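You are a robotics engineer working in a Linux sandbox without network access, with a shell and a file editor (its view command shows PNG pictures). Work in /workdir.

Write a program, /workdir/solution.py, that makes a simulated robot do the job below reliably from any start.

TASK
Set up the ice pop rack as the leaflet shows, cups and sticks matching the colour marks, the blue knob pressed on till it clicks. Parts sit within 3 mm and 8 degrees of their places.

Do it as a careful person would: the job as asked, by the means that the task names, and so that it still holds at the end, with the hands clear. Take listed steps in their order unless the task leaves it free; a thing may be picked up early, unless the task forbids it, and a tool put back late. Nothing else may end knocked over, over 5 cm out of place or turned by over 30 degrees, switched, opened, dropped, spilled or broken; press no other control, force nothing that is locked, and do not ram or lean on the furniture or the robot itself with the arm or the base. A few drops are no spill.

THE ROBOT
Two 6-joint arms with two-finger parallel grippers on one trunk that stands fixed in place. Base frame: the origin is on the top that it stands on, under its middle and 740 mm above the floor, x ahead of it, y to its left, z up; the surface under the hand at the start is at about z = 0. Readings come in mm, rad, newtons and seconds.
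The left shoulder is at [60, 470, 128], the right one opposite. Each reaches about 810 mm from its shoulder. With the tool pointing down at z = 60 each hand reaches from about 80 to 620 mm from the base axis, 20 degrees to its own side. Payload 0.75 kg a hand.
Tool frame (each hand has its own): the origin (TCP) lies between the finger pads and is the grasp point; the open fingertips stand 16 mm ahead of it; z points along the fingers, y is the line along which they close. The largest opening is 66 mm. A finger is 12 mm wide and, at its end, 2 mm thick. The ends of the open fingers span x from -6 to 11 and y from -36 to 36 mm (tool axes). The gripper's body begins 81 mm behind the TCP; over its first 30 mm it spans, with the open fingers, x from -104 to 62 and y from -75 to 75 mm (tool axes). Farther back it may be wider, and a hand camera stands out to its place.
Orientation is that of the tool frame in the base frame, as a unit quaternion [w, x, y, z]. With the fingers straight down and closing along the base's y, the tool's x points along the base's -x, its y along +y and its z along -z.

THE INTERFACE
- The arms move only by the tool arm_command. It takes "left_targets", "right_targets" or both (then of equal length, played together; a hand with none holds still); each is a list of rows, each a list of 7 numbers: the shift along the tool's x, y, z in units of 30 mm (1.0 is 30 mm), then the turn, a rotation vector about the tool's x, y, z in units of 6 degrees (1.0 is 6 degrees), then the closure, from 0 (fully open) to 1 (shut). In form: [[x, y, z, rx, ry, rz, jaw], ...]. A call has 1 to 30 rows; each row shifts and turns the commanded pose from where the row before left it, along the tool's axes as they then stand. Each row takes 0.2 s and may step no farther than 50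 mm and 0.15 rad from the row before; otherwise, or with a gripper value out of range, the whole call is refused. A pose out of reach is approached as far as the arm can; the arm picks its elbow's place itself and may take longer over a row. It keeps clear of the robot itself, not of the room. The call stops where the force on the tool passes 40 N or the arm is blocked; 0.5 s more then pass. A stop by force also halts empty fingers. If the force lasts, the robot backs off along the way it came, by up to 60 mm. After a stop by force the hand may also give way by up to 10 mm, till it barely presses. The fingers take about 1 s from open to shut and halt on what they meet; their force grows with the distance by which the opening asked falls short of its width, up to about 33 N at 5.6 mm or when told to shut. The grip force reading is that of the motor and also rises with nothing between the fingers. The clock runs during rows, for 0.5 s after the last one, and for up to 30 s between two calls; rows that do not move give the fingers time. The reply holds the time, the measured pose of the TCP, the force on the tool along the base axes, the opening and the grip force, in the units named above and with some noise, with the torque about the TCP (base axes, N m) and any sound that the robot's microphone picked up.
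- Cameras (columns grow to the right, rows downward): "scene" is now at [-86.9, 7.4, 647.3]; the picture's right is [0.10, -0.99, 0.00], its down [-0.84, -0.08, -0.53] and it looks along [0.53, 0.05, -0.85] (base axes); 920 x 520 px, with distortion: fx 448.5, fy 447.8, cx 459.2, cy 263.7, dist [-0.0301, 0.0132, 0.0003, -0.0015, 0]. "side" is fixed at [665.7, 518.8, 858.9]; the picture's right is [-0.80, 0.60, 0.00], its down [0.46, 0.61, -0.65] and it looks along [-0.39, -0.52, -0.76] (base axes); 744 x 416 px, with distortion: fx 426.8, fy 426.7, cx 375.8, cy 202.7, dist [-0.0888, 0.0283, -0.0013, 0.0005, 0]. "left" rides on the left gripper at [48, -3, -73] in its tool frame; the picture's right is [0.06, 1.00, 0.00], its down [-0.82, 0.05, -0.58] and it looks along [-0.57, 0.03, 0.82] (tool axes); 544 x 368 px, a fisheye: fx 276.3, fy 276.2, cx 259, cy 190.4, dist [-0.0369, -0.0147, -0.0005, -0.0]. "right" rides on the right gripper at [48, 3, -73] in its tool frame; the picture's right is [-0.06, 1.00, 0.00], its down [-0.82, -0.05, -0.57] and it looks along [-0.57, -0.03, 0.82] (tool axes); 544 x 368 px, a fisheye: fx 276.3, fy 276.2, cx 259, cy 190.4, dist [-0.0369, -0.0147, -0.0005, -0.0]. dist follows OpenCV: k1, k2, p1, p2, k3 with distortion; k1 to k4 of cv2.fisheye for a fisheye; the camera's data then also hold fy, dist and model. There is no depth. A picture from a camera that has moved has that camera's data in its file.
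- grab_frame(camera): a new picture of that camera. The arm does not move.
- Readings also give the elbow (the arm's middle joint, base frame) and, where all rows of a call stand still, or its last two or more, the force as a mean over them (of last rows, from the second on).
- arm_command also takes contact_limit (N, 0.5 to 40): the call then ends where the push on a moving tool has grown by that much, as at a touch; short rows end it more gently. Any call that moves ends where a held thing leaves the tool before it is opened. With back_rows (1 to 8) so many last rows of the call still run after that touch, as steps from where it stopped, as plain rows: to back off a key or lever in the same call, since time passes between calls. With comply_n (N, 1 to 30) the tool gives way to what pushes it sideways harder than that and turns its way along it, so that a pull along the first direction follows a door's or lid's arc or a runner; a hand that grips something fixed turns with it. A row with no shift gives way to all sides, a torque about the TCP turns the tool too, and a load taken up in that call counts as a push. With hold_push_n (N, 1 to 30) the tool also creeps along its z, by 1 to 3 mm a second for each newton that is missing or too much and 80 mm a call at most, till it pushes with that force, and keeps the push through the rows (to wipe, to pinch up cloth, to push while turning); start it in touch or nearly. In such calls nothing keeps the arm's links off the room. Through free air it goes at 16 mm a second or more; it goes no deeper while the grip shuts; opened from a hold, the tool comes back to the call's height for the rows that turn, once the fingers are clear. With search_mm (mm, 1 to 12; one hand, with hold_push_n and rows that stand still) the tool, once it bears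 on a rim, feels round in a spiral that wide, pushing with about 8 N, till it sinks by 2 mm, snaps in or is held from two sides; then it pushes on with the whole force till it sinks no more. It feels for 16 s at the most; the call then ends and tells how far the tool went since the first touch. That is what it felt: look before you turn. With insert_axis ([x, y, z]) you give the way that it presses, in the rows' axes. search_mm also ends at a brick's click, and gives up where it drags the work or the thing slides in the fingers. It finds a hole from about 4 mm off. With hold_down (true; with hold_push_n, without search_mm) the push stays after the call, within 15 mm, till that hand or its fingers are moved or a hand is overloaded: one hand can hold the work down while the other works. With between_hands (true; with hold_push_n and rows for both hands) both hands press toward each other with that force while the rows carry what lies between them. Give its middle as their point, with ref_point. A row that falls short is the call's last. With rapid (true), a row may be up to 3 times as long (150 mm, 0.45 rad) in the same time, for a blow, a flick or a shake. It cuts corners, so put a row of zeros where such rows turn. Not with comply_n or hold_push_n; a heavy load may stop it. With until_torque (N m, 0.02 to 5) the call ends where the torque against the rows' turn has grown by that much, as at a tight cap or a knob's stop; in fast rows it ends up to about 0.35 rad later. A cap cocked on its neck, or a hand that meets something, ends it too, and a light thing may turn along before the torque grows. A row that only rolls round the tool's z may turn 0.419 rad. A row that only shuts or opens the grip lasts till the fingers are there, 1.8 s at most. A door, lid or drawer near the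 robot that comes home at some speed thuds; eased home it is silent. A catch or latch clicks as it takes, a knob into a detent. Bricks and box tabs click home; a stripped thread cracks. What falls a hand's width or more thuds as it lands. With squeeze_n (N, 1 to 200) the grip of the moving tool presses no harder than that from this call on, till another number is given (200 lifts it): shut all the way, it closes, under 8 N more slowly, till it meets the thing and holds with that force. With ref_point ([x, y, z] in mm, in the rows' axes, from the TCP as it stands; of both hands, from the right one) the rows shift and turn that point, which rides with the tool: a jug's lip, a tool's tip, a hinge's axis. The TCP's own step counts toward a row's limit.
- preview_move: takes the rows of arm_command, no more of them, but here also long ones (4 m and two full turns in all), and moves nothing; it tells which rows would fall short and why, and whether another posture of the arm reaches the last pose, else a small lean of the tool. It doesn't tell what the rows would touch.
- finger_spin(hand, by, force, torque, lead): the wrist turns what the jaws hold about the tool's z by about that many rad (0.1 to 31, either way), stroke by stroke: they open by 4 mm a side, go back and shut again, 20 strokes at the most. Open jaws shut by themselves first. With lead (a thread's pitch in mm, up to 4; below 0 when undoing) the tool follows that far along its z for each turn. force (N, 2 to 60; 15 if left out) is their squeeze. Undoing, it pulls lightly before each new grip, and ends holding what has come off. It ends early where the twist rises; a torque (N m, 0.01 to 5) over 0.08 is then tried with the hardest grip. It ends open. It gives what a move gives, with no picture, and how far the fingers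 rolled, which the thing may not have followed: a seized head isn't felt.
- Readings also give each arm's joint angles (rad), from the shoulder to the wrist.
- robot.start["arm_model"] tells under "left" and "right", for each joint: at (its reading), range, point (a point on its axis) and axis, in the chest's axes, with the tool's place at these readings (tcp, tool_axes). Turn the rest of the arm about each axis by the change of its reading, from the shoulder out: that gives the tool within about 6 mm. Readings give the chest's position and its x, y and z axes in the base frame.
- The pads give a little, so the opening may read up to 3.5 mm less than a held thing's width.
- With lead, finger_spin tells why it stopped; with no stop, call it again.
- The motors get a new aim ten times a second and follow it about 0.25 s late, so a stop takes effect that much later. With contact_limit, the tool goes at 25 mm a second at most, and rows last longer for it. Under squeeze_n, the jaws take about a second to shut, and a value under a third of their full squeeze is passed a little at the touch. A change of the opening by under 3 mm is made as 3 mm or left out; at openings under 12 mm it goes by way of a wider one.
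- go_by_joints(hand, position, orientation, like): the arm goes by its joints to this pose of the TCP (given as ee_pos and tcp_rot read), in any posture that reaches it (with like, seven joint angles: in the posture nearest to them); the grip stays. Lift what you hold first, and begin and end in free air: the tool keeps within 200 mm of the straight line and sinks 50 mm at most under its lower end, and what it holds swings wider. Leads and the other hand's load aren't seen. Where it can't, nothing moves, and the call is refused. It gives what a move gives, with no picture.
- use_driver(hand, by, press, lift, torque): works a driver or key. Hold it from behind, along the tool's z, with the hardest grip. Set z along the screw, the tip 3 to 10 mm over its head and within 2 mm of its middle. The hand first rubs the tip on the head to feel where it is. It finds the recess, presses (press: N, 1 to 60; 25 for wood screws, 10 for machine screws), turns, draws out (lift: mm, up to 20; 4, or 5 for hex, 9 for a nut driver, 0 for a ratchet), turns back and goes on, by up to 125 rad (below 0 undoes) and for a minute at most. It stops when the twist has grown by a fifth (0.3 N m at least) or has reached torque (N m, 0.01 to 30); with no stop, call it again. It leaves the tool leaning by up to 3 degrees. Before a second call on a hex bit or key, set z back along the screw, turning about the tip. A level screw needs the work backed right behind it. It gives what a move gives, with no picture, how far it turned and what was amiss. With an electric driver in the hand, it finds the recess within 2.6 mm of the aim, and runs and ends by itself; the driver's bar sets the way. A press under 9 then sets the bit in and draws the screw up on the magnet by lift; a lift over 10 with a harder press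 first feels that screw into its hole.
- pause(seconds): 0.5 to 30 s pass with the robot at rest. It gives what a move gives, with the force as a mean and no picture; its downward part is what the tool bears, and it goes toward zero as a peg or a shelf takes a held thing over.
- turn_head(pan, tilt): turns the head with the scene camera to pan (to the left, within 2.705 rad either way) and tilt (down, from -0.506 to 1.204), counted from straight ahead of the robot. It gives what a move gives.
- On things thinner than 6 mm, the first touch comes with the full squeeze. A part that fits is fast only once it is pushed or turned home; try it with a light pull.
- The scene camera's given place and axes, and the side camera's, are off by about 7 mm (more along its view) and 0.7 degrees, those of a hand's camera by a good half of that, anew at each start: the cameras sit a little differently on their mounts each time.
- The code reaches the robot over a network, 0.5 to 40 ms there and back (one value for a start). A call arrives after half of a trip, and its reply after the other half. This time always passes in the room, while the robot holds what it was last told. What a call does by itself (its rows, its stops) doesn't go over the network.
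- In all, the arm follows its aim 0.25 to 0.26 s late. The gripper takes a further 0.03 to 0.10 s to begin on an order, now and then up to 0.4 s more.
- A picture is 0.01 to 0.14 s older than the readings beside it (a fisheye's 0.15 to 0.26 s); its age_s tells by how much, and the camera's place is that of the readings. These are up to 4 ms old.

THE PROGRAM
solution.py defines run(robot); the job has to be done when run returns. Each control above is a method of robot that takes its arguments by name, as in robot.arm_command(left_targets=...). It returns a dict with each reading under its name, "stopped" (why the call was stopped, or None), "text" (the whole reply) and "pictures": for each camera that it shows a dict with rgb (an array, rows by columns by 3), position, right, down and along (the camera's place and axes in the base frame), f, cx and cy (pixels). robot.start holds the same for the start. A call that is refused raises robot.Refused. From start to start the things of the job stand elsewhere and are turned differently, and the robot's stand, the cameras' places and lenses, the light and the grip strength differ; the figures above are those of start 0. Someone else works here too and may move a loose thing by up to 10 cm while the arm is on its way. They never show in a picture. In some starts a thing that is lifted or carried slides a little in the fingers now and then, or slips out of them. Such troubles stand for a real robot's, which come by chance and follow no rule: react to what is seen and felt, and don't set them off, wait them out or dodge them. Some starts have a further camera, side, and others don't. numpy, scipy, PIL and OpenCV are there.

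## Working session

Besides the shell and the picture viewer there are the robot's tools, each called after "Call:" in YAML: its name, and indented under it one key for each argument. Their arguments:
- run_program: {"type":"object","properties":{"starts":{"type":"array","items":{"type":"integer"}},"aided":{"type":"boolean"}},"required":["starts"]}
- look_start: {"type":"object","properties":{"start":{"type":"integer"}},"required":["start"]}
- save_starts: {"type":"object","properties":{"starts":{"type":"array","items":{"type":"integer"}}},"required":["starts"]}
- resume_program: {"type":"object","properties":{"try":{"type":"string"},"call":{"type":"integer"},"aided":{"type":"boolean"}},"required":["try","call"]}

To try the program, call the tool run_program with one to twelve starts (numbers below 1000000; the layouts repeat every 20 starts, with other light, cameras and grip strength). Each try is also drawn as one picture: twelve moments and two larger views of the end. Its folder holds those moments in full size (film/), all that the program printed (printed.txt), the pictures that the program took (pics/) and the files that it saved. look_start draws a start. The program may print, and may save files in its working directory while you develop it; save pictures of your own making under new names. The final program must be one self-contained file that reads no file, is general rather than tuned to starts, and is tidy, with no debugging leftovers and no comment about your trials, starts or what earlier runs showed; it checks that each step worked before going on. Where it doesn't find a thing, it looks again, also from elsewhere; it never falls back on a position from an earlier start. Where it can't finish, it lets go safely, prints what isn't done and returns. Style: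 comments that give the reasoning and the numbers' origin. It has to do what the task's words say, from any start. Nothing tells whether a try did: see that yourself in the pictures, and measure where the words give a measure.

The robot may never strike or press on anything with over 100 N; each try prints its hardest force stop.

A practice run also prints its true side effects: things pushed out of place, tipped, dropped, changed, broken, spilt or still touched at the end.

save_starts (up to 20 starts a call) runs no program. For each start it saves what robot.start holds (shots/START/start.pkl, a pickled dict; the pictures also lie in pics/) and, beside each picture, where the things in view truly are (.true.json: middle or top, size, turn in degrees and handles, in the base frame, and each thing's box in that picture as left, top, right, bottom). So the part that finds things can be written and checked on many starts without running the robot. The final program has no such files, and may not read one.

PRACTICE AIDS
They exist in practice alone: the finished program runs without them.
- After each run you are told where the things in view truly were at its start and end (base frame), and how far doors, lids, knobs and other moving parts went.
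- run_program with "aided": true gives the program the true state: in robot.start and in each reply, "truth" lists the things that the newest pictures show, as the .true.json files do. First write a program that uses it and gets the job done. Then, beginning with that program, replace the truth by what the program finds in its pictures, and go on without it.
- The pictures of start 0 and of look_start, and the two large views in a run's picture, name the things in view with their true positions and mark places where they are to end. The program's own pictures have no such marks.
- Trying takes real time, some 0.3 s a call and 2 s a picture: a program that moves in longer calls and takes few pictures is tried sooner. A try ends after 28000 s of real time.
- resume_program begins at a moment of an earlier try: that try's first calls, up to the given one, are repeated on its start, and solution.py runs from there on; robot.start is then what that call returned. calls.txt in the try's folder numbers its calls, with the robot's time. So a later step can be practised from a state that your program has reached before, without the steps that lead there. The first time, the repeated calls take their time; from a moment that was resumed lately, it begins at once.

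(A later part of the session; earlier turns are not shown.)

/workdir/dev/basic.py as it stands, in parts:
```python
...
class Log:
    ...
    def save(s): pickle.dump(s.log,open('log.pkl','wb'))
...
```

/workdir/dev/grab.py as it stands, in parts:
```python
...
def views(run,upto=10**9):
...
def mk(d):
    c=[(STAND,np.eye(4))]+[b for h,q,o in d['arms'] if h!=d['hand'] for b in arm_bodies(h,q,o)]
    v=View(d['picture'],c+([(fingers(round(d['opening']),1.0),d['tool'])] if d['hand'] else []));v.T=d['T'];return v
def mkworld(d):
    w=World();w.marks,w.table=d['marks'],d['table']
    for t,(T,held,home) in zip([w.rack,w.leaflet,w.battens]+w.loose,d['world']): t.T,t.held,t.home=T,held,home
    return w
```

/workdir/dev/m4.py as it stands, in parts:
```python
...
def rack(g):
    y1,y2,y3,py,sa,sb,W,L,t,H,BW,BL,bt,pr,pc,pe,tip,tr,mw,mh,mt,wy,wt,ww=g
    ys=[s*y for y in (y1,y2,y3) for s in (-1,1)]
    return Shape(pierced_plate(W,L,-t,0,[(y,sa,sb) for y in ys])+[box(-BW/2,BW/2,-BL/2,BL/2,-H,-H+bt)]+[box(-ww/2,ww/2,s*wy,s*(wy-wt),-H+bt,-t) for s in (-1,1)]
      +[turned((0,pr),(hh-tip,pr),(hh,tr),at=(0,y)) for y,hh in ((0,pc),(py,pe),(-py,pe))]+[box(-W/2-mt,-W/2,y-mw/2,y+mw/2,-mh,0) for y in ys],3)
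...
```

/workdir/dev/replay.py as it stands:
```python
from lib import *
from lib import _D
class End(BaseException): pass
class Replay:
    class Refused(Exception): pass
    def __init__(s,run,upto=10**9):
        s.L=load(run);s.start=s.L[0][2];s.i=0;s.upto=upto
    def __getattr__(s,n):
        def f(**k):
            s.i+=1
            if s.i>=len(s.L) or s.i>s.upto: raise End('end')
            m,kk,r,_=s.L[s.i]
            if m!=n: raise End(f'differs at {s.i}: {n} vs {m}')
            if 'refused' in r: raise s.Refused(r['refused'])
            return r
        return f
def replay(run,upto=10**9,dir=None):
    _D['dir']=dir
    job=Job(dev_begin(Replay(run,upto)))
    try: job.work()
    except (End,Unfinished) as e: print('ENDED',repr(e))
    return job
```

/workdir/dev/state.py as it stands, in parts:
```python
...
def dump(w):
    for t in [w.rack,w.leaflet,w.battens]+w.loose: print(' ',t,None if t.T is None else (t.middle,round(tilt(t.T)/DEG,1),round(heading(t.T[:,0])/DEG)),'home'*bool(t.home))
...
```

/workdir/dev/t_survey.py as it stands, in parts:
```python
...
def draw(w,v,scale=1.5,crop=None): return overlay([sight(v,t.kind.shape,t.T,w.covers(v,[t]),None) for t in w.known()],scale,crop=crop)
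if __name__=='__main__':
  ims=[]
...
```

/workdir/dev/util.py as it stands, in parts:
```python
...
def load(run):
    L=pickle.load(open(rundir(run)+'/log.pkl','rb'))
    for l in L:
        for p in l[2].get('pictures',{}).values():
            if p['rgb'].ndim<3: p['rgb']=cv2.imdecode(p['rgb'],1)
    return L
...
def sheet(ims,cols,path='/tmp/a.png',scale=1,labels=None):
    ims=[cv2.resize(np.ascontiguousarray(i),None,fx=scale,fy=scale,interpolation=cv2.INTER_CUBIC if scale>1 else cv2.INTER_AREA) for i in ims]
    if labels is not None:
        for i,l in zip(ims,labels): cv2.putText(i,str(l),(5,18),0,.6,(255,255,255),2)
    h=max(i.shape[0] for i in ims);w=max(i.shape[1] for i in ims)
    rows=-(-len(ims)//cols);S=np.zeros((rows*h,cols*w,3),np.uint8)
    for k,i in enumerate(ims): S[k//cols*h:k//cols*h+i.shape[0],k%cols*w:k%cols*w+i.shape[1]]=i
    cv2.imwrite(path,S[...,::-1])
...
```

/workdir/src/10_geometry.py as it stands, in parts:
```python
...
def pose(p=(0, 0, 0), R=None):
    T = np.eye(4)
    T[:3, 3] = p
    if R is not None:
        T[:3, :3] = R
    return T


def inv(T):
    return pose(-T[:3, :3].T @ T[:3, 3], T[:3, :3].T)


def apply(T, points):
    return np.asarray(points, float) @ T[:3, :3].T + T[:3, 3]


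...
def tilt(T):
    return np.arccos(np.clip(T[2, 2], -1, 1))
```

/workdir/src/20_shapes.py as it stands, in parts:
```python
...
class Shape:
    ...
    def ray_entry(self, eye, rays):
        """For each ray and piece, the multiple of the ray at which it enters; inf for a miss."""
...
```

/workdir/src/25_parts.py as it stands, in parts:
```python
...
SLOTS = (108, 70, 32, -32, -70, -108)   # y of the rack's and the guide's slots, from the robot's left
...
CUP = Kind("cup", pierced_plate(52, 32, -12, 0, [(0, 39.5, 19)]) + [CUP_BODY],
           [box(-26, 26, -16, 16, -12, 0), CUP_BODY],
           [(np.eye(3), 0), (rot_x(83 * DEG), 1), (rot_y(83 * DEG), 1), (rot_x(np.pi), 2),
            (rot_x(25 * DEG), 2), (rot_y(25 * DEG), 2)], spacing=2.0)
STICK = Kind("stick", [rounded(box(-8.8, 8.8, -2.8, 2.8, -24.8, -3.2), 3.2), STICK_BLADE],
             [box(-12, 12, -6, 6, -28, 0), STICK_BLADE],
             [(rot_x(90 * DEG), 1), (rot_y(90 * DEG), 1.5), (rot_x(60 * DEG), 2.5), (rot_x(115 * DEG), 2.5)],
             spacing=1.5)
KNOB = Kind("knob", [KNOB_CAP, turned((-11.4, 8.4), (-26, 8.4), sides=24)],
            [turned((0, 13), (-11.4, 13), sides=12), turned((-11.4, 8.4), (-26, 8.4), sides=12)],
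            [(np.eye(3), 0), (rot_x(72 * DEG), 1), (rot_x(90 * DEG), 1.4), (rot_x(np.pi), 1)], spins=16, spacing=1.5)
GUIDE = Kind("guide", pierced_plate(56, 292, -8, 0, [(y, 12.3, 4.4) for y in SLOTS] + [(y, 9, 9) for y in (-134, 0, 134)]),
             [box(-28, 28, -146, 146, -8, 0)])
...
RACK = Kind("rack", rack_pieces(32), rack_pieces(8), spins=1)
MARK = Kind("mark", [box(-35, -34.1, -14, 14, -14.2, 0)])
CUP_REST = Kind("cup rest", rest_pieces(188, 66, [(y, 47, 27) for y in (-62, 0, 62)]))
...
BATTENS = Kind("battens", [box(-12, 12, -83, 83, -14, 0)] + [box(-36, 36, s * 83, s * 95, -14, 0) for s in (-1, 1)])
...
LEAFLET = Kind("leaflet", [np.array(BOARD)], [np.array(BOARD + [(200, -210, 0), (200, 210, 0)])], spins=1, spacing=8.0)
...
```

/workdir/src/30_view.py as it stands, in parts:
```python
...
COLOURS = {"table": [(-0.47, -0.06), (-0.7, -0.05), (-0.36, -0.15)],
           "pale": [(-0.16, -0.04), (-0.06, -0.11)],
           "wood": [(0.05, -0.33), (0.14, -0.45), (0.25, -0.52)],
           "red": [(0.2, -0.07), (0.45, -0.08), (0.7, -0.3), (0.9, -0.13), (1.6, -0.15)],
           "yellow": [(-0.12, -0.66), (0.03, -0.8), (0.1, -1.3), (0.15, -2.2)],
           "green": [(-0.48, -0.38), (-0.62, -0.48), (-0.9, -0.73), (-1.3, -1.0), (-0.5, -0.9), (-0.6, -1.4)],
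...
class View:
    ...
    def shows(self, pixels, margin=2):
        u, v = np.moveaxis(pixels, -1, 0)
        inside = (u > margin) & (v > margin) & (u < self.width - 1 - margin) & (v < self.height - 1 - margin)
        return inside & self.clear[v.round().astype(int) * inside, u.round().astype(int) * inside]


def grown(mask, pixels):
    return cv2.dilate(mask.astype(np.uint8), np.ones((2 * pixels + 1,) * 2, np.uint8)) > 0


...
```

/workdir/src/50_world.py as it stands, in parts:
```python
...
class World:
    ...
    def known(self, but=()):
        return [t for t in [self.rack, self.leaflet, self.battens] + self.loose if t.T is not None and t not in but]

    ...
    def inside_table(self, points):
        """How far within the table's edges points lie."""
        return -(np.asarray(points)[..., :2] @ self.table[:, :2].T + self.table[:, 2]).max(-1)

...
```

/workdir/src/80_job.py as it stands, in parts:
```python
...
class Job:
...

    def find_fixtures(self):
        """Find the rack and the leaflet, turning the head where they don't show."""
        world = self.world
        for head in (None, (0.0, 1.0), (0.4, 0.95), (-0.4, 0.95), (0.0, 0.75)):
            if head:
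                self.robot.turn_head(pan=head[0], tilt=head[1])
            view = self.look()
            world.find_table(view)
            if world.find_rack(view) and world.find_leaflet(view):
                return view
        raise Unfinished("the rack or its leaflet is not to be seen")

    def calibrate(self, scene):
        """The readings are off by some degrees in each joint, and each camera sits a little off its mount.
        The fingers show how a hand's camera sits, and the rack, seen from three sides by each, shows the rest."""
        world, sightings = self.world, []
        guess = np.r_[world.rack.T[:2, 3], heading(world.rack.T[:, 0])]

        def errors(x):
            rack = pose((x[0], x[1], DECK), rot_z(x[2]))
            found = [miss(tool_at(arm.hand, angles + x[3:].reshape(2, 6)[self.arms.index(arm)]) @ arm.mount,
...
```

View /workdir/runs/022_start70/film.png

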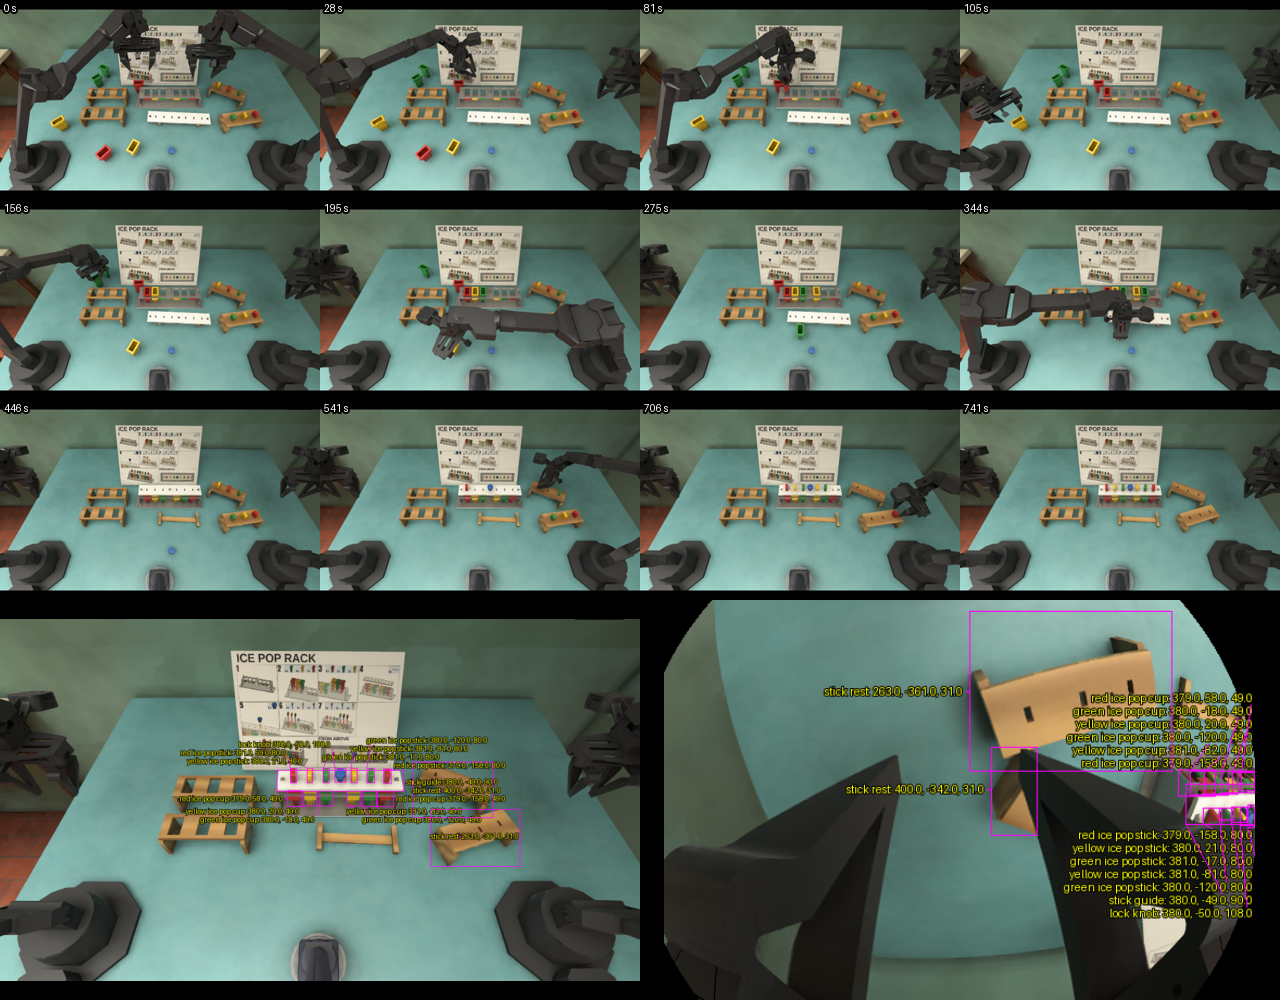

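```bash
cd /workdir; cat dev/sh.py; ls runs/022_start70 | tr '\n' ' '; echo; sed -n '/^\[443 /,/^\[530 /p' runs/022_start70/notes.txt | grep -v "feel\|error" | cut -c1-170 | head -70
```

```text
# python dev/sh.py RUN/START from to [cols scale]  -> /tmp/a.png with the overlays of those calls
import sys;from util import *
a,b=map(int,sys.argv[2:4]);cols=int(sys.argv[4]) if len(sys.argv)>4 else 3;sc=float(sys.argv[5]) if len(sys.argv)>5 else 1.5/cols
fs=[f for f in sorted(glob.glob(rundir(sys.argv[1])+'/v*.jpg')) if a<=int(f.split('/')[-1][1:5])<=b]
sheet([cv2.resize(cv2.imread(f)[...,::-1],(1088,736)) for f in fs],cols,scale=sc,labels=[f.split('/')[-1] for f in fs])
calls.txt film film.png log.pkl notes.txt pics printed.txt solution.py states.pkl v0011_cal.jpg v0018_cal.jpg v0018_survey.jpg v0021_hover.jpg v0023_near.jpg v0031_aim.jpg v0033_aim.jpg v0048_check.jpg v0050_hover.jpg v0052_near.jpg v0061_aim.jpg v0064_aim.jpg v0079_check.jpg v0081_hover.jpg v0083_near.jpg v0093_aim.jpg v0097_aim.jpg v0111_check.jpg v0114_hover.jpg v0116_near.jpg v0126_aim.jpg v0132_aim.jpg v0145_check.jpg v0148_hover.jpg v0150_near.jpg v0171_hover.jpg v0173_near.jpg v0181_aim.jpg v0183_aim.jpg v0196_check.jpg v0199_hover.jpg v0201_near.jpg v0220_hover.jpg v0222_near.jpg v0230_aim.jpg v0232_aim.jpg v0247_check.jpg v0249_survey.jpg v0251_hover.jpg v0253_near.jpg v0265_aim.jpg v0274_aim.jpg v0277_aim.jpg v0290_survey.jpg v0292_hover.jpg v0294_near.jpg v0303_aim.jpg v0307_aim.jpg v0321_check.jpg v0323_survey.jpg v0325_hover.jpg v0327_near.jpg v0335_aim.jpg v0343_aim.jpg v0356_check.jpg v0358_hover.jpg v0360_near.jpg v0369_aim.jpg v0377_aim.jpg v0382_aim.jpg v0391_aim.jpg v0398_aim.jpg v0401_aim.jpg v0414_check.jpg v0416_hover.jpg v0418_near.jpg v0426_aim.jpg v0430_aim.jpg v0443_check.jpg v0445_hover.jpg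 v0447_near.jpg v0455_aim.jpg v0458_aim.jpg v0471_check.jpg v0473_hover.jpg v0475_near.jpg v0483_aim.jpg v0486_aim.jpg v0497_check.jpg v0499_hover.jpg v0501_near.jpg v0509_aim.jpg v0512_aim.jpg v0528_check.jpg v0530_survey.jpg 
[443 632s] holder [2.41 0.16 0.58 0.   0.   0.  ] 0.00 [2.5 2.5 1.5]
[443 632s] share 0.80
[443 632s] check the green stick [ 0.42  2.28 -0.33] 1.51 1.79 0.48
[443 632s] ===== the yellow stick [ 252.05 -366.6    47.99] -32 [('right', 24, 10, 0.3)]
[445 636s] hover [ 250.74 -367.43   49.25] tilt 0 lost ['the stick rest']
[445 636s] seen off by [ 1.42 -0.04  1.3   0.51  0.01 -1.14]
[447 638s] near [ 250.98 -367.23   48.83] tilt 1 lost ['the stick rest']
[447 638s] seen off by [-0.27 -0.25 -0.42  0.11 -0.   -0.53]
[451 643s] at grasp [ 0.54  0.5   1.37  0.24 -0.12 -0.2 ]
[452 644s] width 23.00 [ 0.44 -0.14  1.95  0.08 -0.27 -0.3 ]
[455 649s] grip [-0.67 -0.07 -0.01  0.57 -0.19 -0.17] 0.66 0.66
[455 649s] holder [ 1.84  0.08  1.26  0.11  0.02 -0.07] 0.87 [0.41 0.34 0.78]
[455 649s] aside [0. 0.]
[458 652s] grip [ 0.03 -0.   -0.04 -0.05  0.05  0.01] 0.63 0.63
[458 652s] holder [ 1.65 -0.11  1.21  0.13  0.02 -0.04] 0.90 [0.4  0.32 0.71]
[462 656s] dipped [ 0.38  0.49 47.1 ] [-2.9, -3.3, 2.1]
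[466 661s] down [ 0.4   0.55 10.35] [1.4, 0.7, 5.5]
[468 663s] down [-0.06  0.26  3.05] [1.1, 0.5, 5.4]
[471 666s] holder [ 0.98 -0.33  0.34  0.04  0.04 -0.06] 0.90 [0.55 0.39 1.35]
[471 666s] share 0.81
[471 666s] check the yellow stick [0.81 0.71 0.96] 1.37 -0.44 1.30
[471 666s] ===== the green stick [ 379.58 -385.64   48.53] -70 [('right', 24, 10, 0.3)]
[473 670s] hover [ 378.63 -385.59   49.47] tilt 0 lost ['the stick rest']
[473 670s] seen off by [ 0.66  0.3   1.38  0.12 -0.22 -0.35]
[475 672s] near [ 378.5  -385.58   49.72] tilt 0 lost ['the stick rest']
[475 672s] seen off by [ 0.13  0.11  0.24 -0.09  0.03  0.07]
[479 676s] at grasp [ 1.41  0.62 -0.27  0.27 -0.07  0.26]
[480 677s] width 23.00 [ 1.5  -0.33  0.2   0.07 -0.18  0.25]
[483 684s] grip [-0.49 -0.08 -0.87  0.57 -0.2   0.05] 0.72 0.72
[483 684s] holder [ 0.78 -0.72  1.09  0.07  0.03 -0.15] 0.87 [0.41 0.35 0.81]
[483 684s] aside [0. 0.]
[486 687s] grip [-0.01  0.    0.03  0.03 -0.04  0.15] 0.72 0.72
[486 687s] holder [ 0.39 -0.9   0.89  0.07  0.06 -0.19] 0.88 [0.4  0.33 0.73]
[489 690s] dipped [-0.19  0.24 47.97] [-6.7, -7.4, -1.4]
[492 693s] down [ 0.22  0.12 10.94] [-0.6, 0.4, 4.5]
[494 696s] down [-0.37  0.62  2.55] [1.0, 1.0, 5.4]
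[497 699s] holder [ 0.05 -0.6   0.1   0.06  0.03 -0.04] 0.88 [0.55 0.4  1.37]
[497 699s] share 0.90
[497 699s] check the green stick [0.53 0.21 0.55] 0.70 -0.36 0.77
[497 699s] ===== the red stick [ 261.08 -418.17   47.95] -108 [('right', 24, 10, 0.3)]
[499 702s] hover [ 258.65 -417.3    48.72] tilt 0 lost ['the stick rest']
[499 702s] seen off by [ 2.37 -1.43  0.77  0.25  0.16 -0.08]
[501 704s] near [ 259.19 -417.8    48.85] tilt 0 lost ['the stick rest']
[501 704s] seen off by [-0.51  0.48  0.12  0.14 -0.07 -0.41]
[505 709s] at grasp [-0.05  0.19 -0.14 -0.24  0.18 -0.48]
[506 710s] width 23.00 [ 0.48  0.12  0.28 -0.09  0.17 -0.48]
[509 716s] grip [-0.35 -0.01 -0.39 -0.2  -0.17 -0.08] 0.73 0.73
[509 716s] holder [-0.09 -1.62  2.15 -0.01  0.05 -0.35] 0.88 [0.39 0.34 0.8 ]
[509 716s] aside [0. 0.]
[512 719s] grip [-0.04 -0.01  0.11  0.05  0.08  0.08] 0.76 0.77
[512 719s] holder [-0.32 -1.39  2.75 -0.02  0.03 -0.26] 0.83 [0.39 0.34 0.8 ]
[518 726s] dipped [-1.43 -0.68 48.29] [-1.8, -2.4, 3.9]
[522 730s] down [ 0.31 -0.95 10.64] [0.4, 0.5, 4.3]
[525 733s] down [ 0.19 -0.66  2.15] [1.9, 1.9, 5.8]
[528 736s] holder [ 0.09 -0.95  3.15 -0.03  0.01 -0.02] 0.87 [0.44 0.38 1.2 ]
[528 736s] share 0.89
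[528 736s] check the red stick [-0.83  0.67 -1.85] 0.89 1.94 0.60
[530 741s] survey lost []
```

```bash
cd /workdir; cat > dev/ims.py <<'EOF'
# python ims.py cols scale RUN/START:CALL ... -> /tmp/a.png of the dev overlays
import sys,glob,cv2,numpy as np
cols,k=int(sys.argv[1]),float(sys.argv[2]);ims=[]
for a in sys.argv[3:]:
    r,c=a.split(':');r,s=r.split('/')
    f=sorted(glob.glob(f'/workdir/runs/{int(r):03d}_start{s}/v{int(c):04d}_*.jpg'))[0];im=cv2.imread(f)
    im=cv2.resize(im,(int(1088*k),int(736*k)),interpolation=cv2.INTER_AREA);cv2.putText(im,a,(5,20),0,.6,(255,255,255),2);ims.append(im)
while len(ims)%cols: ims.append(ims[0]*0)
cv2.imwrite('/tmp/a.png',np.vstack([np.hstack(ims[i:i+cols]) for i in range(0,len(ims),cols)]))
EOF
python dev/ims.py 3 0.55 22/70:171 22/70:445 22/70:499 22/69:222 22/76:106 22/76:109 || ls runs/022_start76 | head -30
```

```text
calls.txt
film
film.png
log.pkl
notes.txt
pics
printed.txt
solution.py
states.pkl
v0011_cal.jpg
v0018_cal.jpg
v0018_survey.jpg
v0021_hover.jpg
v0023_near.jpg
v0031_aim.jpg
v0033_aim.jpg
v0046_check.jpg
v0048_hover.jpg
v0050_near.jpg
v0058_aim.jpg
v0062_aim.jpg
v0075_check.jpg
v0077_hover.jpg
v0079_near.jpg
v0086_aim.jpg
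v0088_aim.jpg
v0104_check.jpg
v0106_hover.jpg
v0108_hover.jpg
v0110_hover.jpgTraceback (most recent call last):
  File "/workdir/dev/ims.py", line 6, in <module>
    f=sorted(glob.glob(f'/workdir/runs/{int(r):03d}_start{s}/v{int(c):04d}_*.jpg'))[0];im=cv2.imread(f)
      ~~~~~~~~~~~~~~~~~~~~~~~~~~~~~~~~~~~~~~~~~~~~~~~~~~~~~~~~~~~~~~~~~~~~~~~~~~~~~^^^
IndexError: list index out of range
```

View /tmp/a.png

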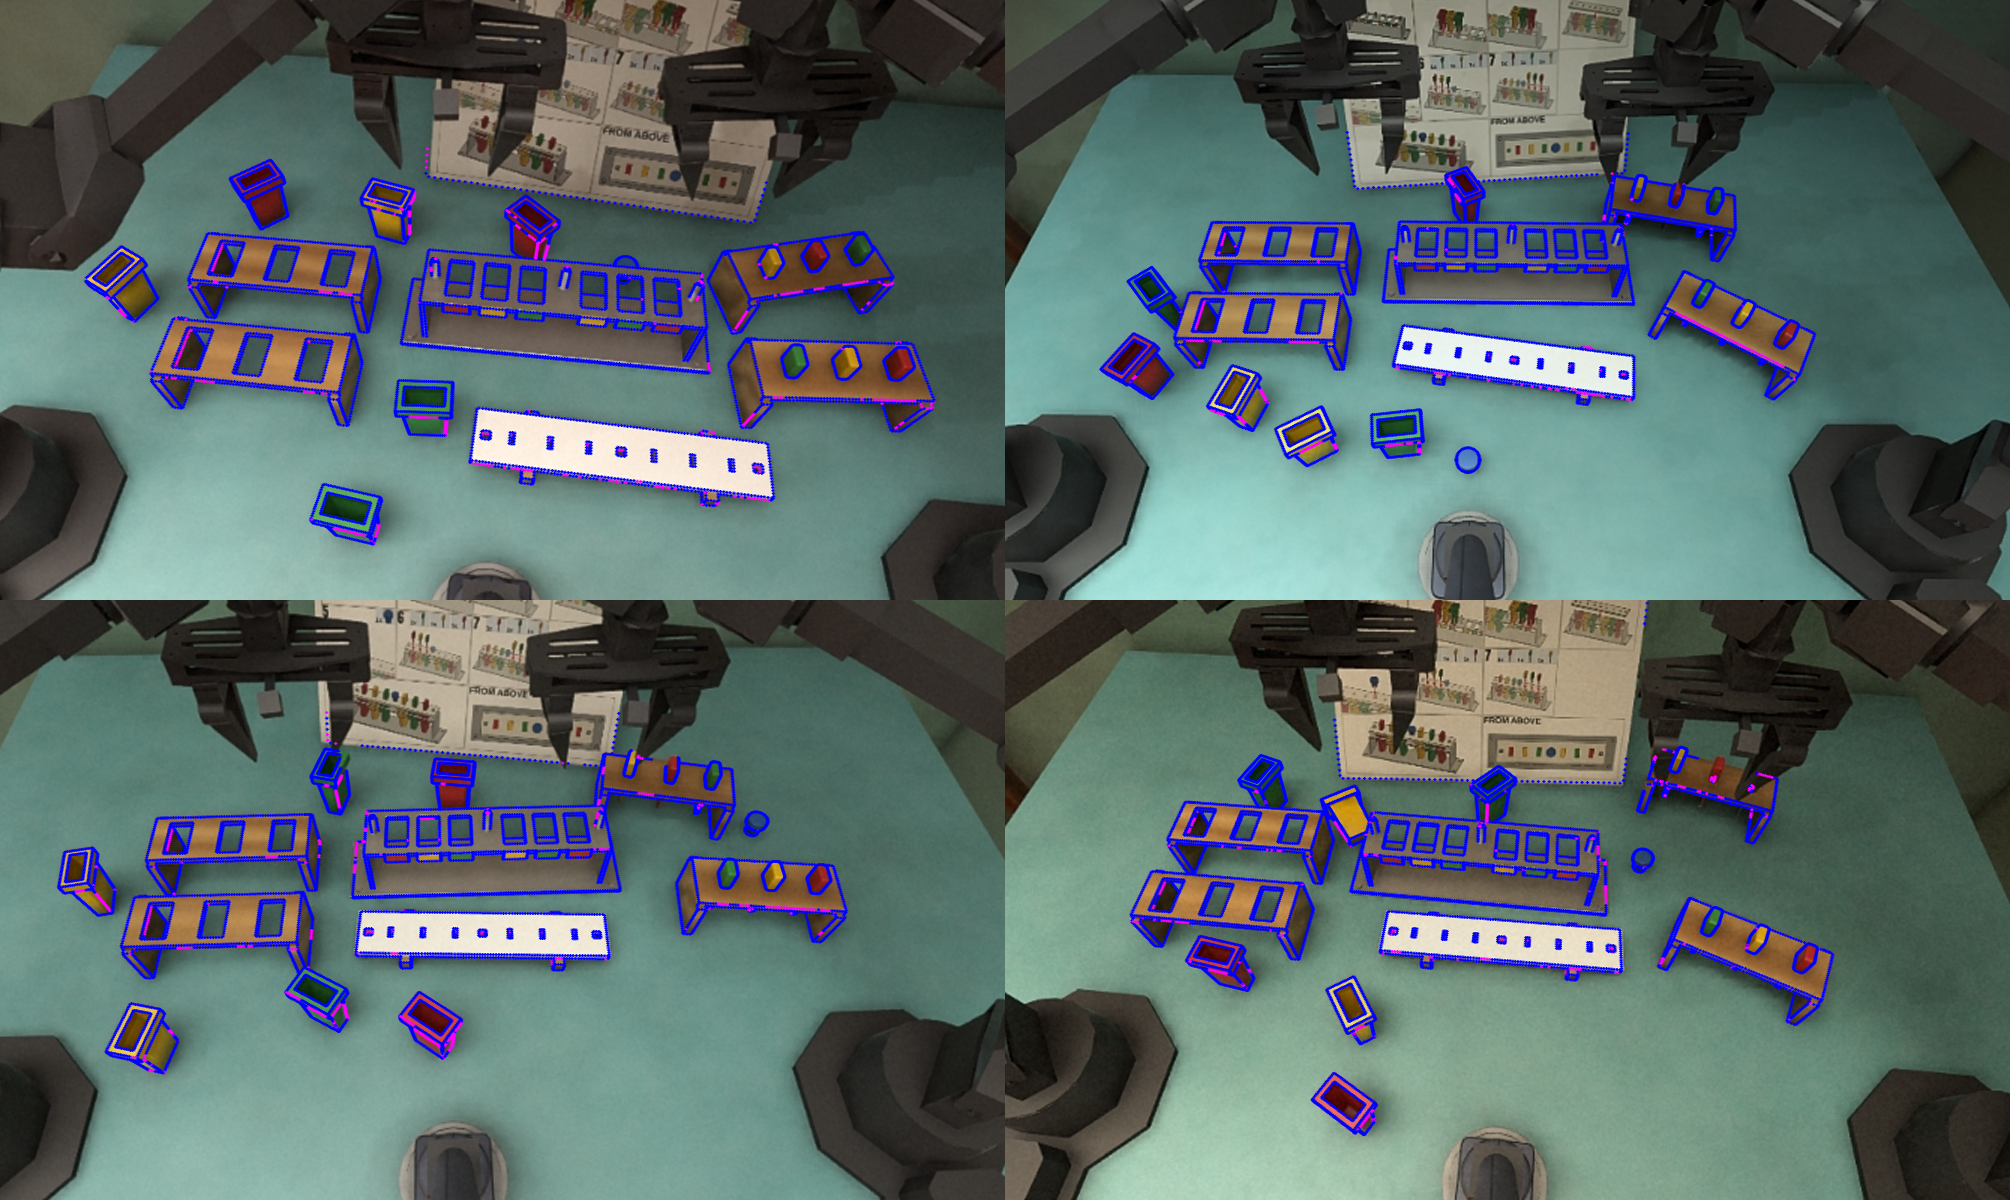

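```bash
cd /workdir; python dev/ims.py 3 0.55 22/70:171 22/70:445 22/70:499 22/69:222 22/76:106 22/76:108
```

```text
(no output)
```

View /tmp/a.png

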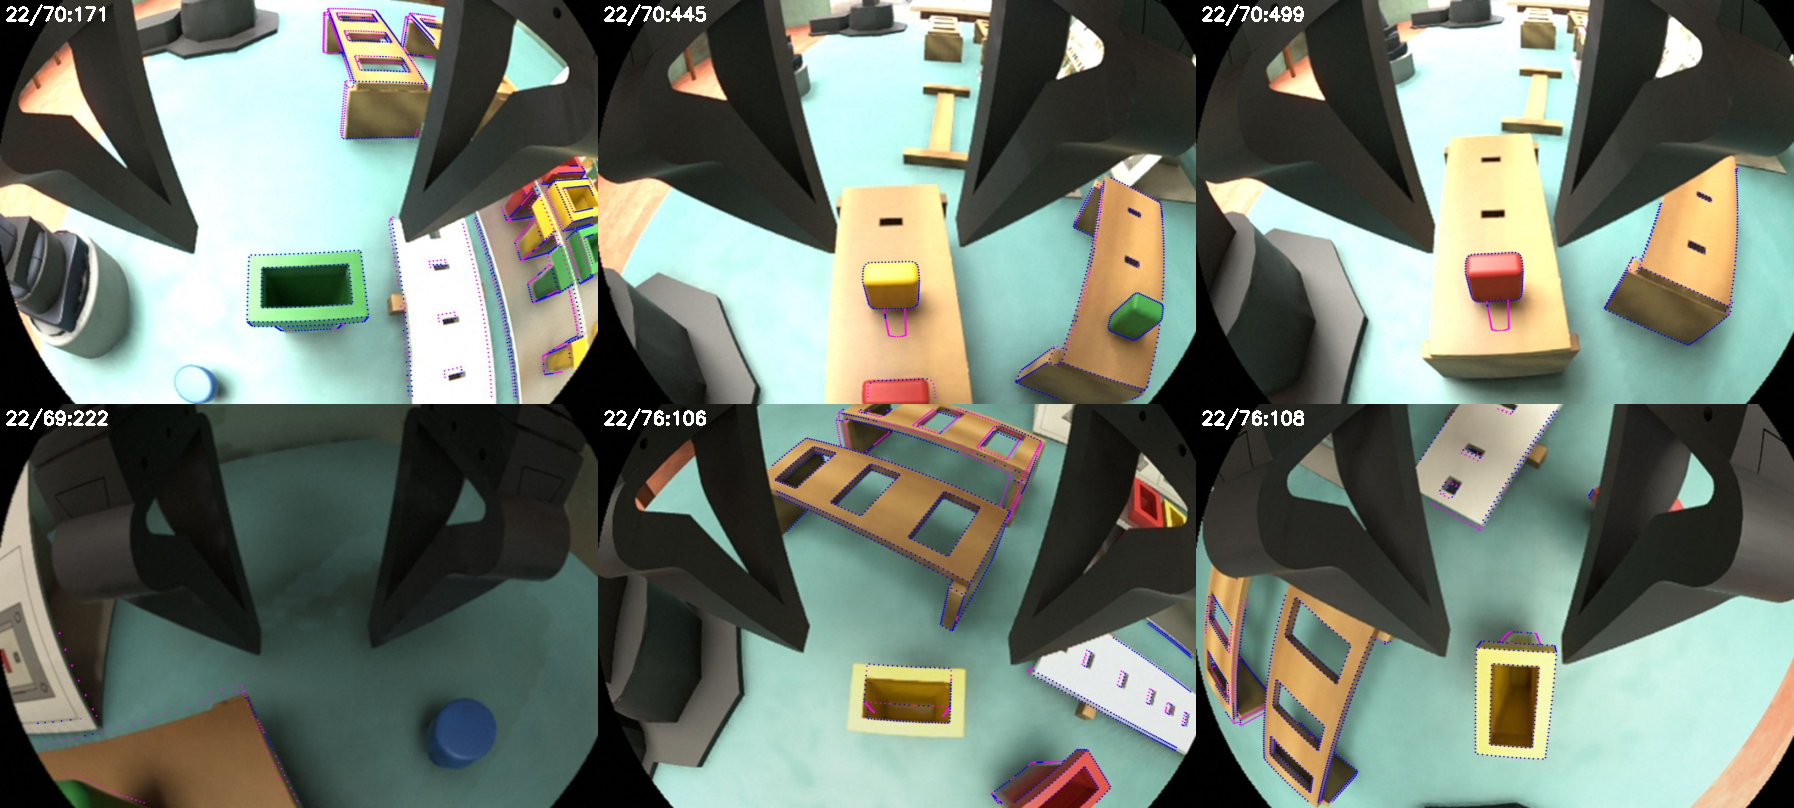

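```bash
cd /workdir; cat > dev/m_col3.py <<'EOF'
# python m_col3.py RUN/START... : labelled pixels -> /workdir/data/col_RUN_START.pkl
from grab import *
os.makedirs('/workdir/data',exist_ok=True)
CL=list(COLOURS)
def labels(v,w,S=3):
    px=np.stack(np.meshgrid(np.arange(1,v.width,S),np.arange(1,v.height,S)),-1);sh=px.shape[:2]
    rays=v.rays(px);eye=v.T[:3,3]
    t=-eye[2]/np.minimum(rays[:,2],-1e-3);g=eye+rays*t[:,None]
    lab=np.where((w.inside_table(g)>40)&(t<(450 if v.fisheye else 2000)),0,-1);depth=t.copy();idx=np.zeros(len(t),int)
    items=[(s,T,None,False) for s,T in v.covers]+[(x.kind.shape if x.kind in(CUP,CUP_REST,GUIDE,RACK) else x.kind.hull,x.T,x.colour,x.kind in(RACK,LEAFLET,BATTENS)) for x in w.known()]
    items+=[(MARK.hull,w.rack.T@pose((0,y,0)),None,False) for y in SLOTS]+w.extra
    for k,(s,T,c,odd) in enumerate(items):
        near=norm(np.cross(rays,apply(T,s.middle)-eye),axis=1)<s.radius
        if not near.any(): continue
        d=np.full(len(t),np.inf);d[near]=s.ray_entry(apply(inv(T),eye),rays[near]@T[:3,:3]).min(1)
        m=d<depth;depth[m]=d[m];idx[m]=k+1
        lab[m]=-1 if c is None or odd else CL.index(c)
        if v.fisheye: lab[m&(d>260)]=-1
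    lab=lab.reshape(sh);idx=idx.reshape(sh).astype(np.float32);n=5 if v.fisheye else 3
    K=np.ones((n,n),np.uint8);pure=cv2.dilate(idx,K)==cv2.erode(idx,K)
    K=np.ones((n+4,n+4),np.uint8);pure&=(lab!=0)|(cv2.dilate(idx,K)==0)
    lab[~pure|~v.shows(px.astype(float),6)|grown(v.robot,5)[px[...,1],px[...,0]]]=-1
    return px,lab
if __name__=='__main__':
  rng=np.random.default_rng(0)
  for run in sys.argv[1:]:
    V=views(run);keys=sorted(V);out=[]
    for n,nx in zip(keys,keys[1:]):
        d=V[n]
        if d['caller'] in('calibrate','find_fixtures','hunt'): continue
        v=mk(d);w=mkworld(d);w2=mkworld(V[nx]);w.extra=[]
        for a,b in zip([w.battens]+w.loose,[w2.battens]+w2.loose):
            if a.T is not None and b.T is not None and norm(a.middle-b.middle)<12 and tilt(inv(a.T)@b.T)<.5: a.T=b.T
            elif a.T is None and b.T is not None and not a.held and d['caller'] in('survey','take'): a.T=b.T
        if d['load']:
            k=next(k for k in(CUP,STICK,KNOB,GUIDE) if k.name==d['load'][0]);w.extra=[(k.hull,d['tool']@d['grip'],d['load'][1],False)]
        px,lab=labels(v,w);S=[]
        for c in range(len(CL)):
            p=px[lab==c];p=p[rng.permutation(len(p))[:(150 if c==0 else 80)]]
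            S.append(np.c_[np.full(len(p),c),v.tone[p[:,1],p[:,0]],p])
        out.append(dict(run=run,n=n,hand=d['hand'],caller=d['caller'],S=np.vstack(S).astype(np.float32),small=v.tone[2::6,2::6].astype(np.uint8)))
    pickle.dump(out,open(f"/workdir/data/col_{run.replace('/','_')}.pkl",'wb'));print(run,len(out),flush=True)
EOF
A="22/60 22/63 22/66 22/68 22/69 22/70 22/72 22/73 22/75 22/76 22/77 22/78 16/20 16/21 16/23 16/24 16/26 16/29"; B="16/30 16/32 16/33 16/35 16/37 16/38 19/40 19/41 19/42 19/43 19/44 19/45 19/47 19/51 19/54 19/56 19/58 19/59"
(dev/py m_col3.py $A > /tmp/ca.txt 2>&1 &); dev/py m_col3.py $B > /tmp/cb.txt 2>&1; cat /tmp/ca.txt /tmp/cb.txt | tr '\n' ' '
```

```text
Still running in the background as job /tmp/bash_jobs.1000/b0eca44d920b (pid 3002).
```

```bash
cd /workdir; cat /tmp/ca.txt /tmp/cb.txt | tr '\n' ' '; cat > dev/m_col4.py <<'EOF'
from lib import *
CL=list(COLOURS)
D=[d for f in sorted(glob.glob('/workdir/data/col_*.pkl')) for d in pickle.load(open(f,'rb'))]
def cast_of(small):
    r,g,b=cv2.split(small.astype(np.float32)+2);cast=[1.15,1,.92]
    for _ in range(2):
        red,blue=r/g/cast[0],b/g/cast[2]
        t=(red<.75)&(red>.45)&(blue>.85)&(blue<1.2)&(g>40)
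        if t.mean()>.03: cast=[np.median((r/g)[t])/.62,1,np.median((b/g)[t])/.95]
    return np.array(cast),t.mean()
if __name__=='__main__':
  import collections
  G=collections.defaultdict(list)
  for d in D: G[d['run'],d['hand']].append(d)
  for k,ds in sorted(G.items(),key=str):
    C=np.array([np.r_[cast_of(d['small'])] for d in ds]);T=np.vstack([d['S'][d['S'][:,0]==0][:,1:4] for d in ds])
    print(k,len(ds),'cast',np.percentile(C[:,0],[5,50,95]),np.percentile(C[:,2],[5,50,95]),'share',np.percentile(C[:,3],5).round(2),'table g',np.percentile(T[:,1],[5,50,95]).round())
EOF
dev/py m_col4.py | awk 'NR%2==0' | head -60
```

```text
22/60 107 22/63 103 22/66 76 22/68 86 22/69 78 22/70 84 22/72 85 22/73 87 22/75 84 22/76 105 22/77 82 22/78 101 16/20 77 16/21 81 16/23 92 16/24 83 16/26 80 16/30 98 16/32 74 16/33 78 16/35 87 16/37 83 16/38 95 19/40 107 19/41 76 19/42 88 19/43 95 19/44 84 19/45 76 19/47 74 19/51 78 19/54 92 19/56 88 19/58 86 19/59 88 ('16/20', 'right') 53 cast [1.13 1.17 1.2 ] [1.06 1.06 1.07] share 0.22 table g [ 69. 136. 191.]
('16/21', 'left') 25 cast [1.21 1.25 1.27] [0.99 1.   1.01] share 0.18 table g [ 77. 127. 177.]
('16/23', 'left') 39 cast [1.2  1.22 1.24] [0.96 0.97 0.98] share 0.27 table g [104. 155. 188.]
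('16/24', 'left') 33 cast [1.2  1.23 1.26] [0.92 0.93 0.95] share 0.22 table g [105. 162. 218.]
('16/26', 'left') 18 cast [1.16 1.21 1.22] [0.94 0.95 0.96] share 0.21 table g [ 71. 135. 216.]
('16/30', 'left') 21 cast [1.08 1.11 1.14] [1.05 1.05 1.05] share 0.22 table g [ 93. 161. 207.]
('16/30', None) 1 cast [1.16 1.16 1.16] [1. 1. 1.] share 0.36 table g [ 77. 150. 187.]
('16/32', 'right') 53 cast [1.19 1.22 1.26] [0.97 1.   1.  ] share 0.22 table g [105. 185. 220.]
('16/33', 'right') 70 cast [1.19 1.24 1.26] [0.95 0.96 0.97] share 0.26 table g [ 92. 161. 216.]
('16/35', 'right') 44 cast [1.23 1.27 1.31] [0.97 0.98 0.99] share 0.28 table g [ 95. 138. 171.]
('16/37', 'right') 53 cast [1.18 1.25 1.28] [1.01 1.02 1.02] share 0.25 table g [100. 157. 218.]
('16/38', 'right') 46 cast [1.18 1.23 1.24] [1.   1.01 1.02] share 0.26 table g [ 74. 136. 169.]
('19/40', 'right') 84 cast [1.28 1.33 1.34] [0.94 0.95 0.96] share 0.25 table g [ 95. 155. 194.]
('19/41', 'right') 53 cast [1.14 1.16 1.19] [1.   1.01 1.01] share 0.27 table g [ 92. 164. 196.]
('19/42', 'right') 64 cast [1.24 1.32 1.35] [0.94 0.96 0.97] share 0.25 table g [ 83. 127. 165.]
('19/43', 'right') 51 cast [1.26 1.34 1.37] [0.94 0.95 0.96] share 0.21 table g [ 93. 155. 198.]
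('19/44', 'left') 30 cast [1.16 1.19 1.22] [0.94 0.94 0.95] share 0.23 table g [ 66. 126. 190.]
('19/44', None) 1 cast [1.18 1.18 1.18] [0.95 0.95 0.95] share 0.36 table g [ 55. 158. 218.]
('19/45', 'right') 53 cast [1.27 1.34 1.37] [0.94 0.95 0.97] share 0.28 table g [108. 160. 194.]
('19/47', 'right') 58 cast [1.13 1.17 1.19] [0.99 1.   1.  ] share 0.21 table g [ 79. 142. 191.]
('19/51', 'right') 60 cast [1.2  1.32 1.34] [0.95 0.98 0.99] share 0.25 table g [ 96. 153. 198.]
('19/54', 'right') 38 cast [1.23 1.27 1.28] [0.96 0.97 0.97] share 0.28 table g [ 88. 163. 205.]
('19/56', 'right') 43 cast [1.23 1.26 1.28] [0.99 0.99 1.  ] share 0.24 table g [ 83. 143. 199.]
('19/58', 'right') 37 cast [1.24 1.29 1.3 ] [1.01 1.01 1.01] share 0.27 table g [ 76. 153. 216.]
('19/59', 'right') 50 cast [1.18 1.23 1.26] [1.01 1.02 1.03] share 0.29 table g [ 83. 155. 186.]
('22/60', 'right') 81 cast [1.29 1.34 1.35] [0.94 0.95 0.96] share 0.25 table g [ 90. 144. 183.]
('22/63', 'left') 41 cast [1.17 1.19 1.22] [0.99 0.99 1.  ] share 0.26 table g [ 70. 148. 199.]
('22/63', None) 3 cast [1.2 1.2 1.2] [0.99 0.99 0.99] share 0.33 table g [ 63. 174. 226.]
('22/66', 'right') 55 cast [1.14 1.24 1.27] [0.97 0.98 0.99] share 0.23 table g [ 97. 163. 205.]
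('22/68', 'left') 20 cast [1.07 1.11 1.13] [1.06 1.06 1.07] share 0.28 table g [ 90. 140. 201.]
('22/68', None) 3 cast [1.17 1.17 1.17] [1.04 1.04 1.04] share 0.41 table g [ 88. 173. 218.]
('22/69', 'right') 54 cast [1.16 1.22 1.24] [0.97 0.99 0.99] share 0.23 table g [ 62. 134. 179.]
('22/70', 'left') 21 cast [1.16 1.21 1.25] [0.97 0.98 0.99] share 0.22 table g [106. 184. 221.]
('22/70', None) 3 cast [1.27 1.28 1.28] [0.95 0.95 0.95] share 0.45 table g [100. 162. 190.]
('22/72', 'right') 62 cast [1.19 1.22 1.24] [0.98 1.   1.  ] share 0.22 table g [ 73. 181. 227.]
('22/73', 'left') 8 cast [1.27 1.29 1.3 ] [0.97 0.98 0.98] share 0.3 table g [124. 187. 223.]
('22/73', None) 4 cast [1.24 1.24 1.24] [0.96 0.96 0.96] share 0.36 table g [123. 176. 204.]
('22/75', 'right') 39 cast [1.26 1.32 1.34] [0.95 0.97 0.97] share 0.27 table g [102. 156. 207.]
('22/76', 'left') 49 cast [1.16 1.18 1.24] [0.96 0.96 0.97] share 0.25 table g [111. 163. 220.]
('22/76', None) 3 cast [1.19 1.19 1.19] [0.97 0.97 0.97] share 0.38 table g [106. 195. 233.]
('22/77', 'right') 52 cast [1.17 1.21 1.23] [0.99 0.99 1.  ] share 0.25 table g [ 84. 138. 181.]
('22/78', 'left') 49 cast [1.22 1.24 1.27] [0.96 0.97 0.98] share 0.24 table g [ 98. 143. 184.]
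('22/78', None) 3 cast [1.21 1.21 1.21] [0.93 0.93 0.93] share 0.29 table g [ 88. 123. 149.]
```

```bash
cd /workdir; cat > dev/_t.py <<'EOF'
from m_col4 import *
X=[];
for i,d in enumerate(D):
    c,_=cast_of(d['small']);S=d['S'];X.append(np.c_[S[:,0],S[:,1:4],S[:,1:4]/c,np.full(len(S),i)])
X=np.vstack(X).astype(np.float32);np.save('/workdir/data/X.npy',X)
print([(CL[c],int((X[:,0]==c).sum())) for c in range(7)])
col=[(0,150,150),(200,200,200),(170,100,30),(255,0,0),(255,255,0),(0,255,0),(60,120,255)]
L=np.log(X[:,4:7]+6);u=L[:,0]-L[:,1];v=L[:,2]-L[:,1];B=X[:,1:4].max(1)
ims=[];rng=np.random.default_rng(0)
bands=[(0,35),(35,70),(70,150),(150,210),(210,240),(240,256)]
for a,b in bands:
    im=np.zeros((560,600,3),np.uint8);I=[]
    for c in range(7):
        i=np.flatnonzero((X[:,0]==c)&(B>=a)&(B<b));I+=list(rng.permutation(i)[:5000])
    I=rng.permutation(I)
    x=((u[I]+1.5)*200).astype(int).clip(0,599);y=((0.9-v[I])*200).astype(int).clip(0,559)
    im[180,:]=60;im[:,300]=60;im[y,x]=np.array(col)[X[I,0].astype(int)]
    for k,ss in enumerate(COLOURS.values()):
        for p in ss: cv2.circle(im,(int((p[0]+1.5)*200),int((.9-p[1])*200)),5,(255,255,255),1)
    cv2.putText(im,f'{a}-{b}',(5,20),0,.6,(255,255,255),1);ims.append(im)
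sheet(ims,3)
EOF
dev/py _t.py
```

```text
[('table', 467100), ('pale', 178954), ('wood', 85075), ('red', 116794), ('yellow', 136615), ('green', 114746), ('blue', 41342)]
```

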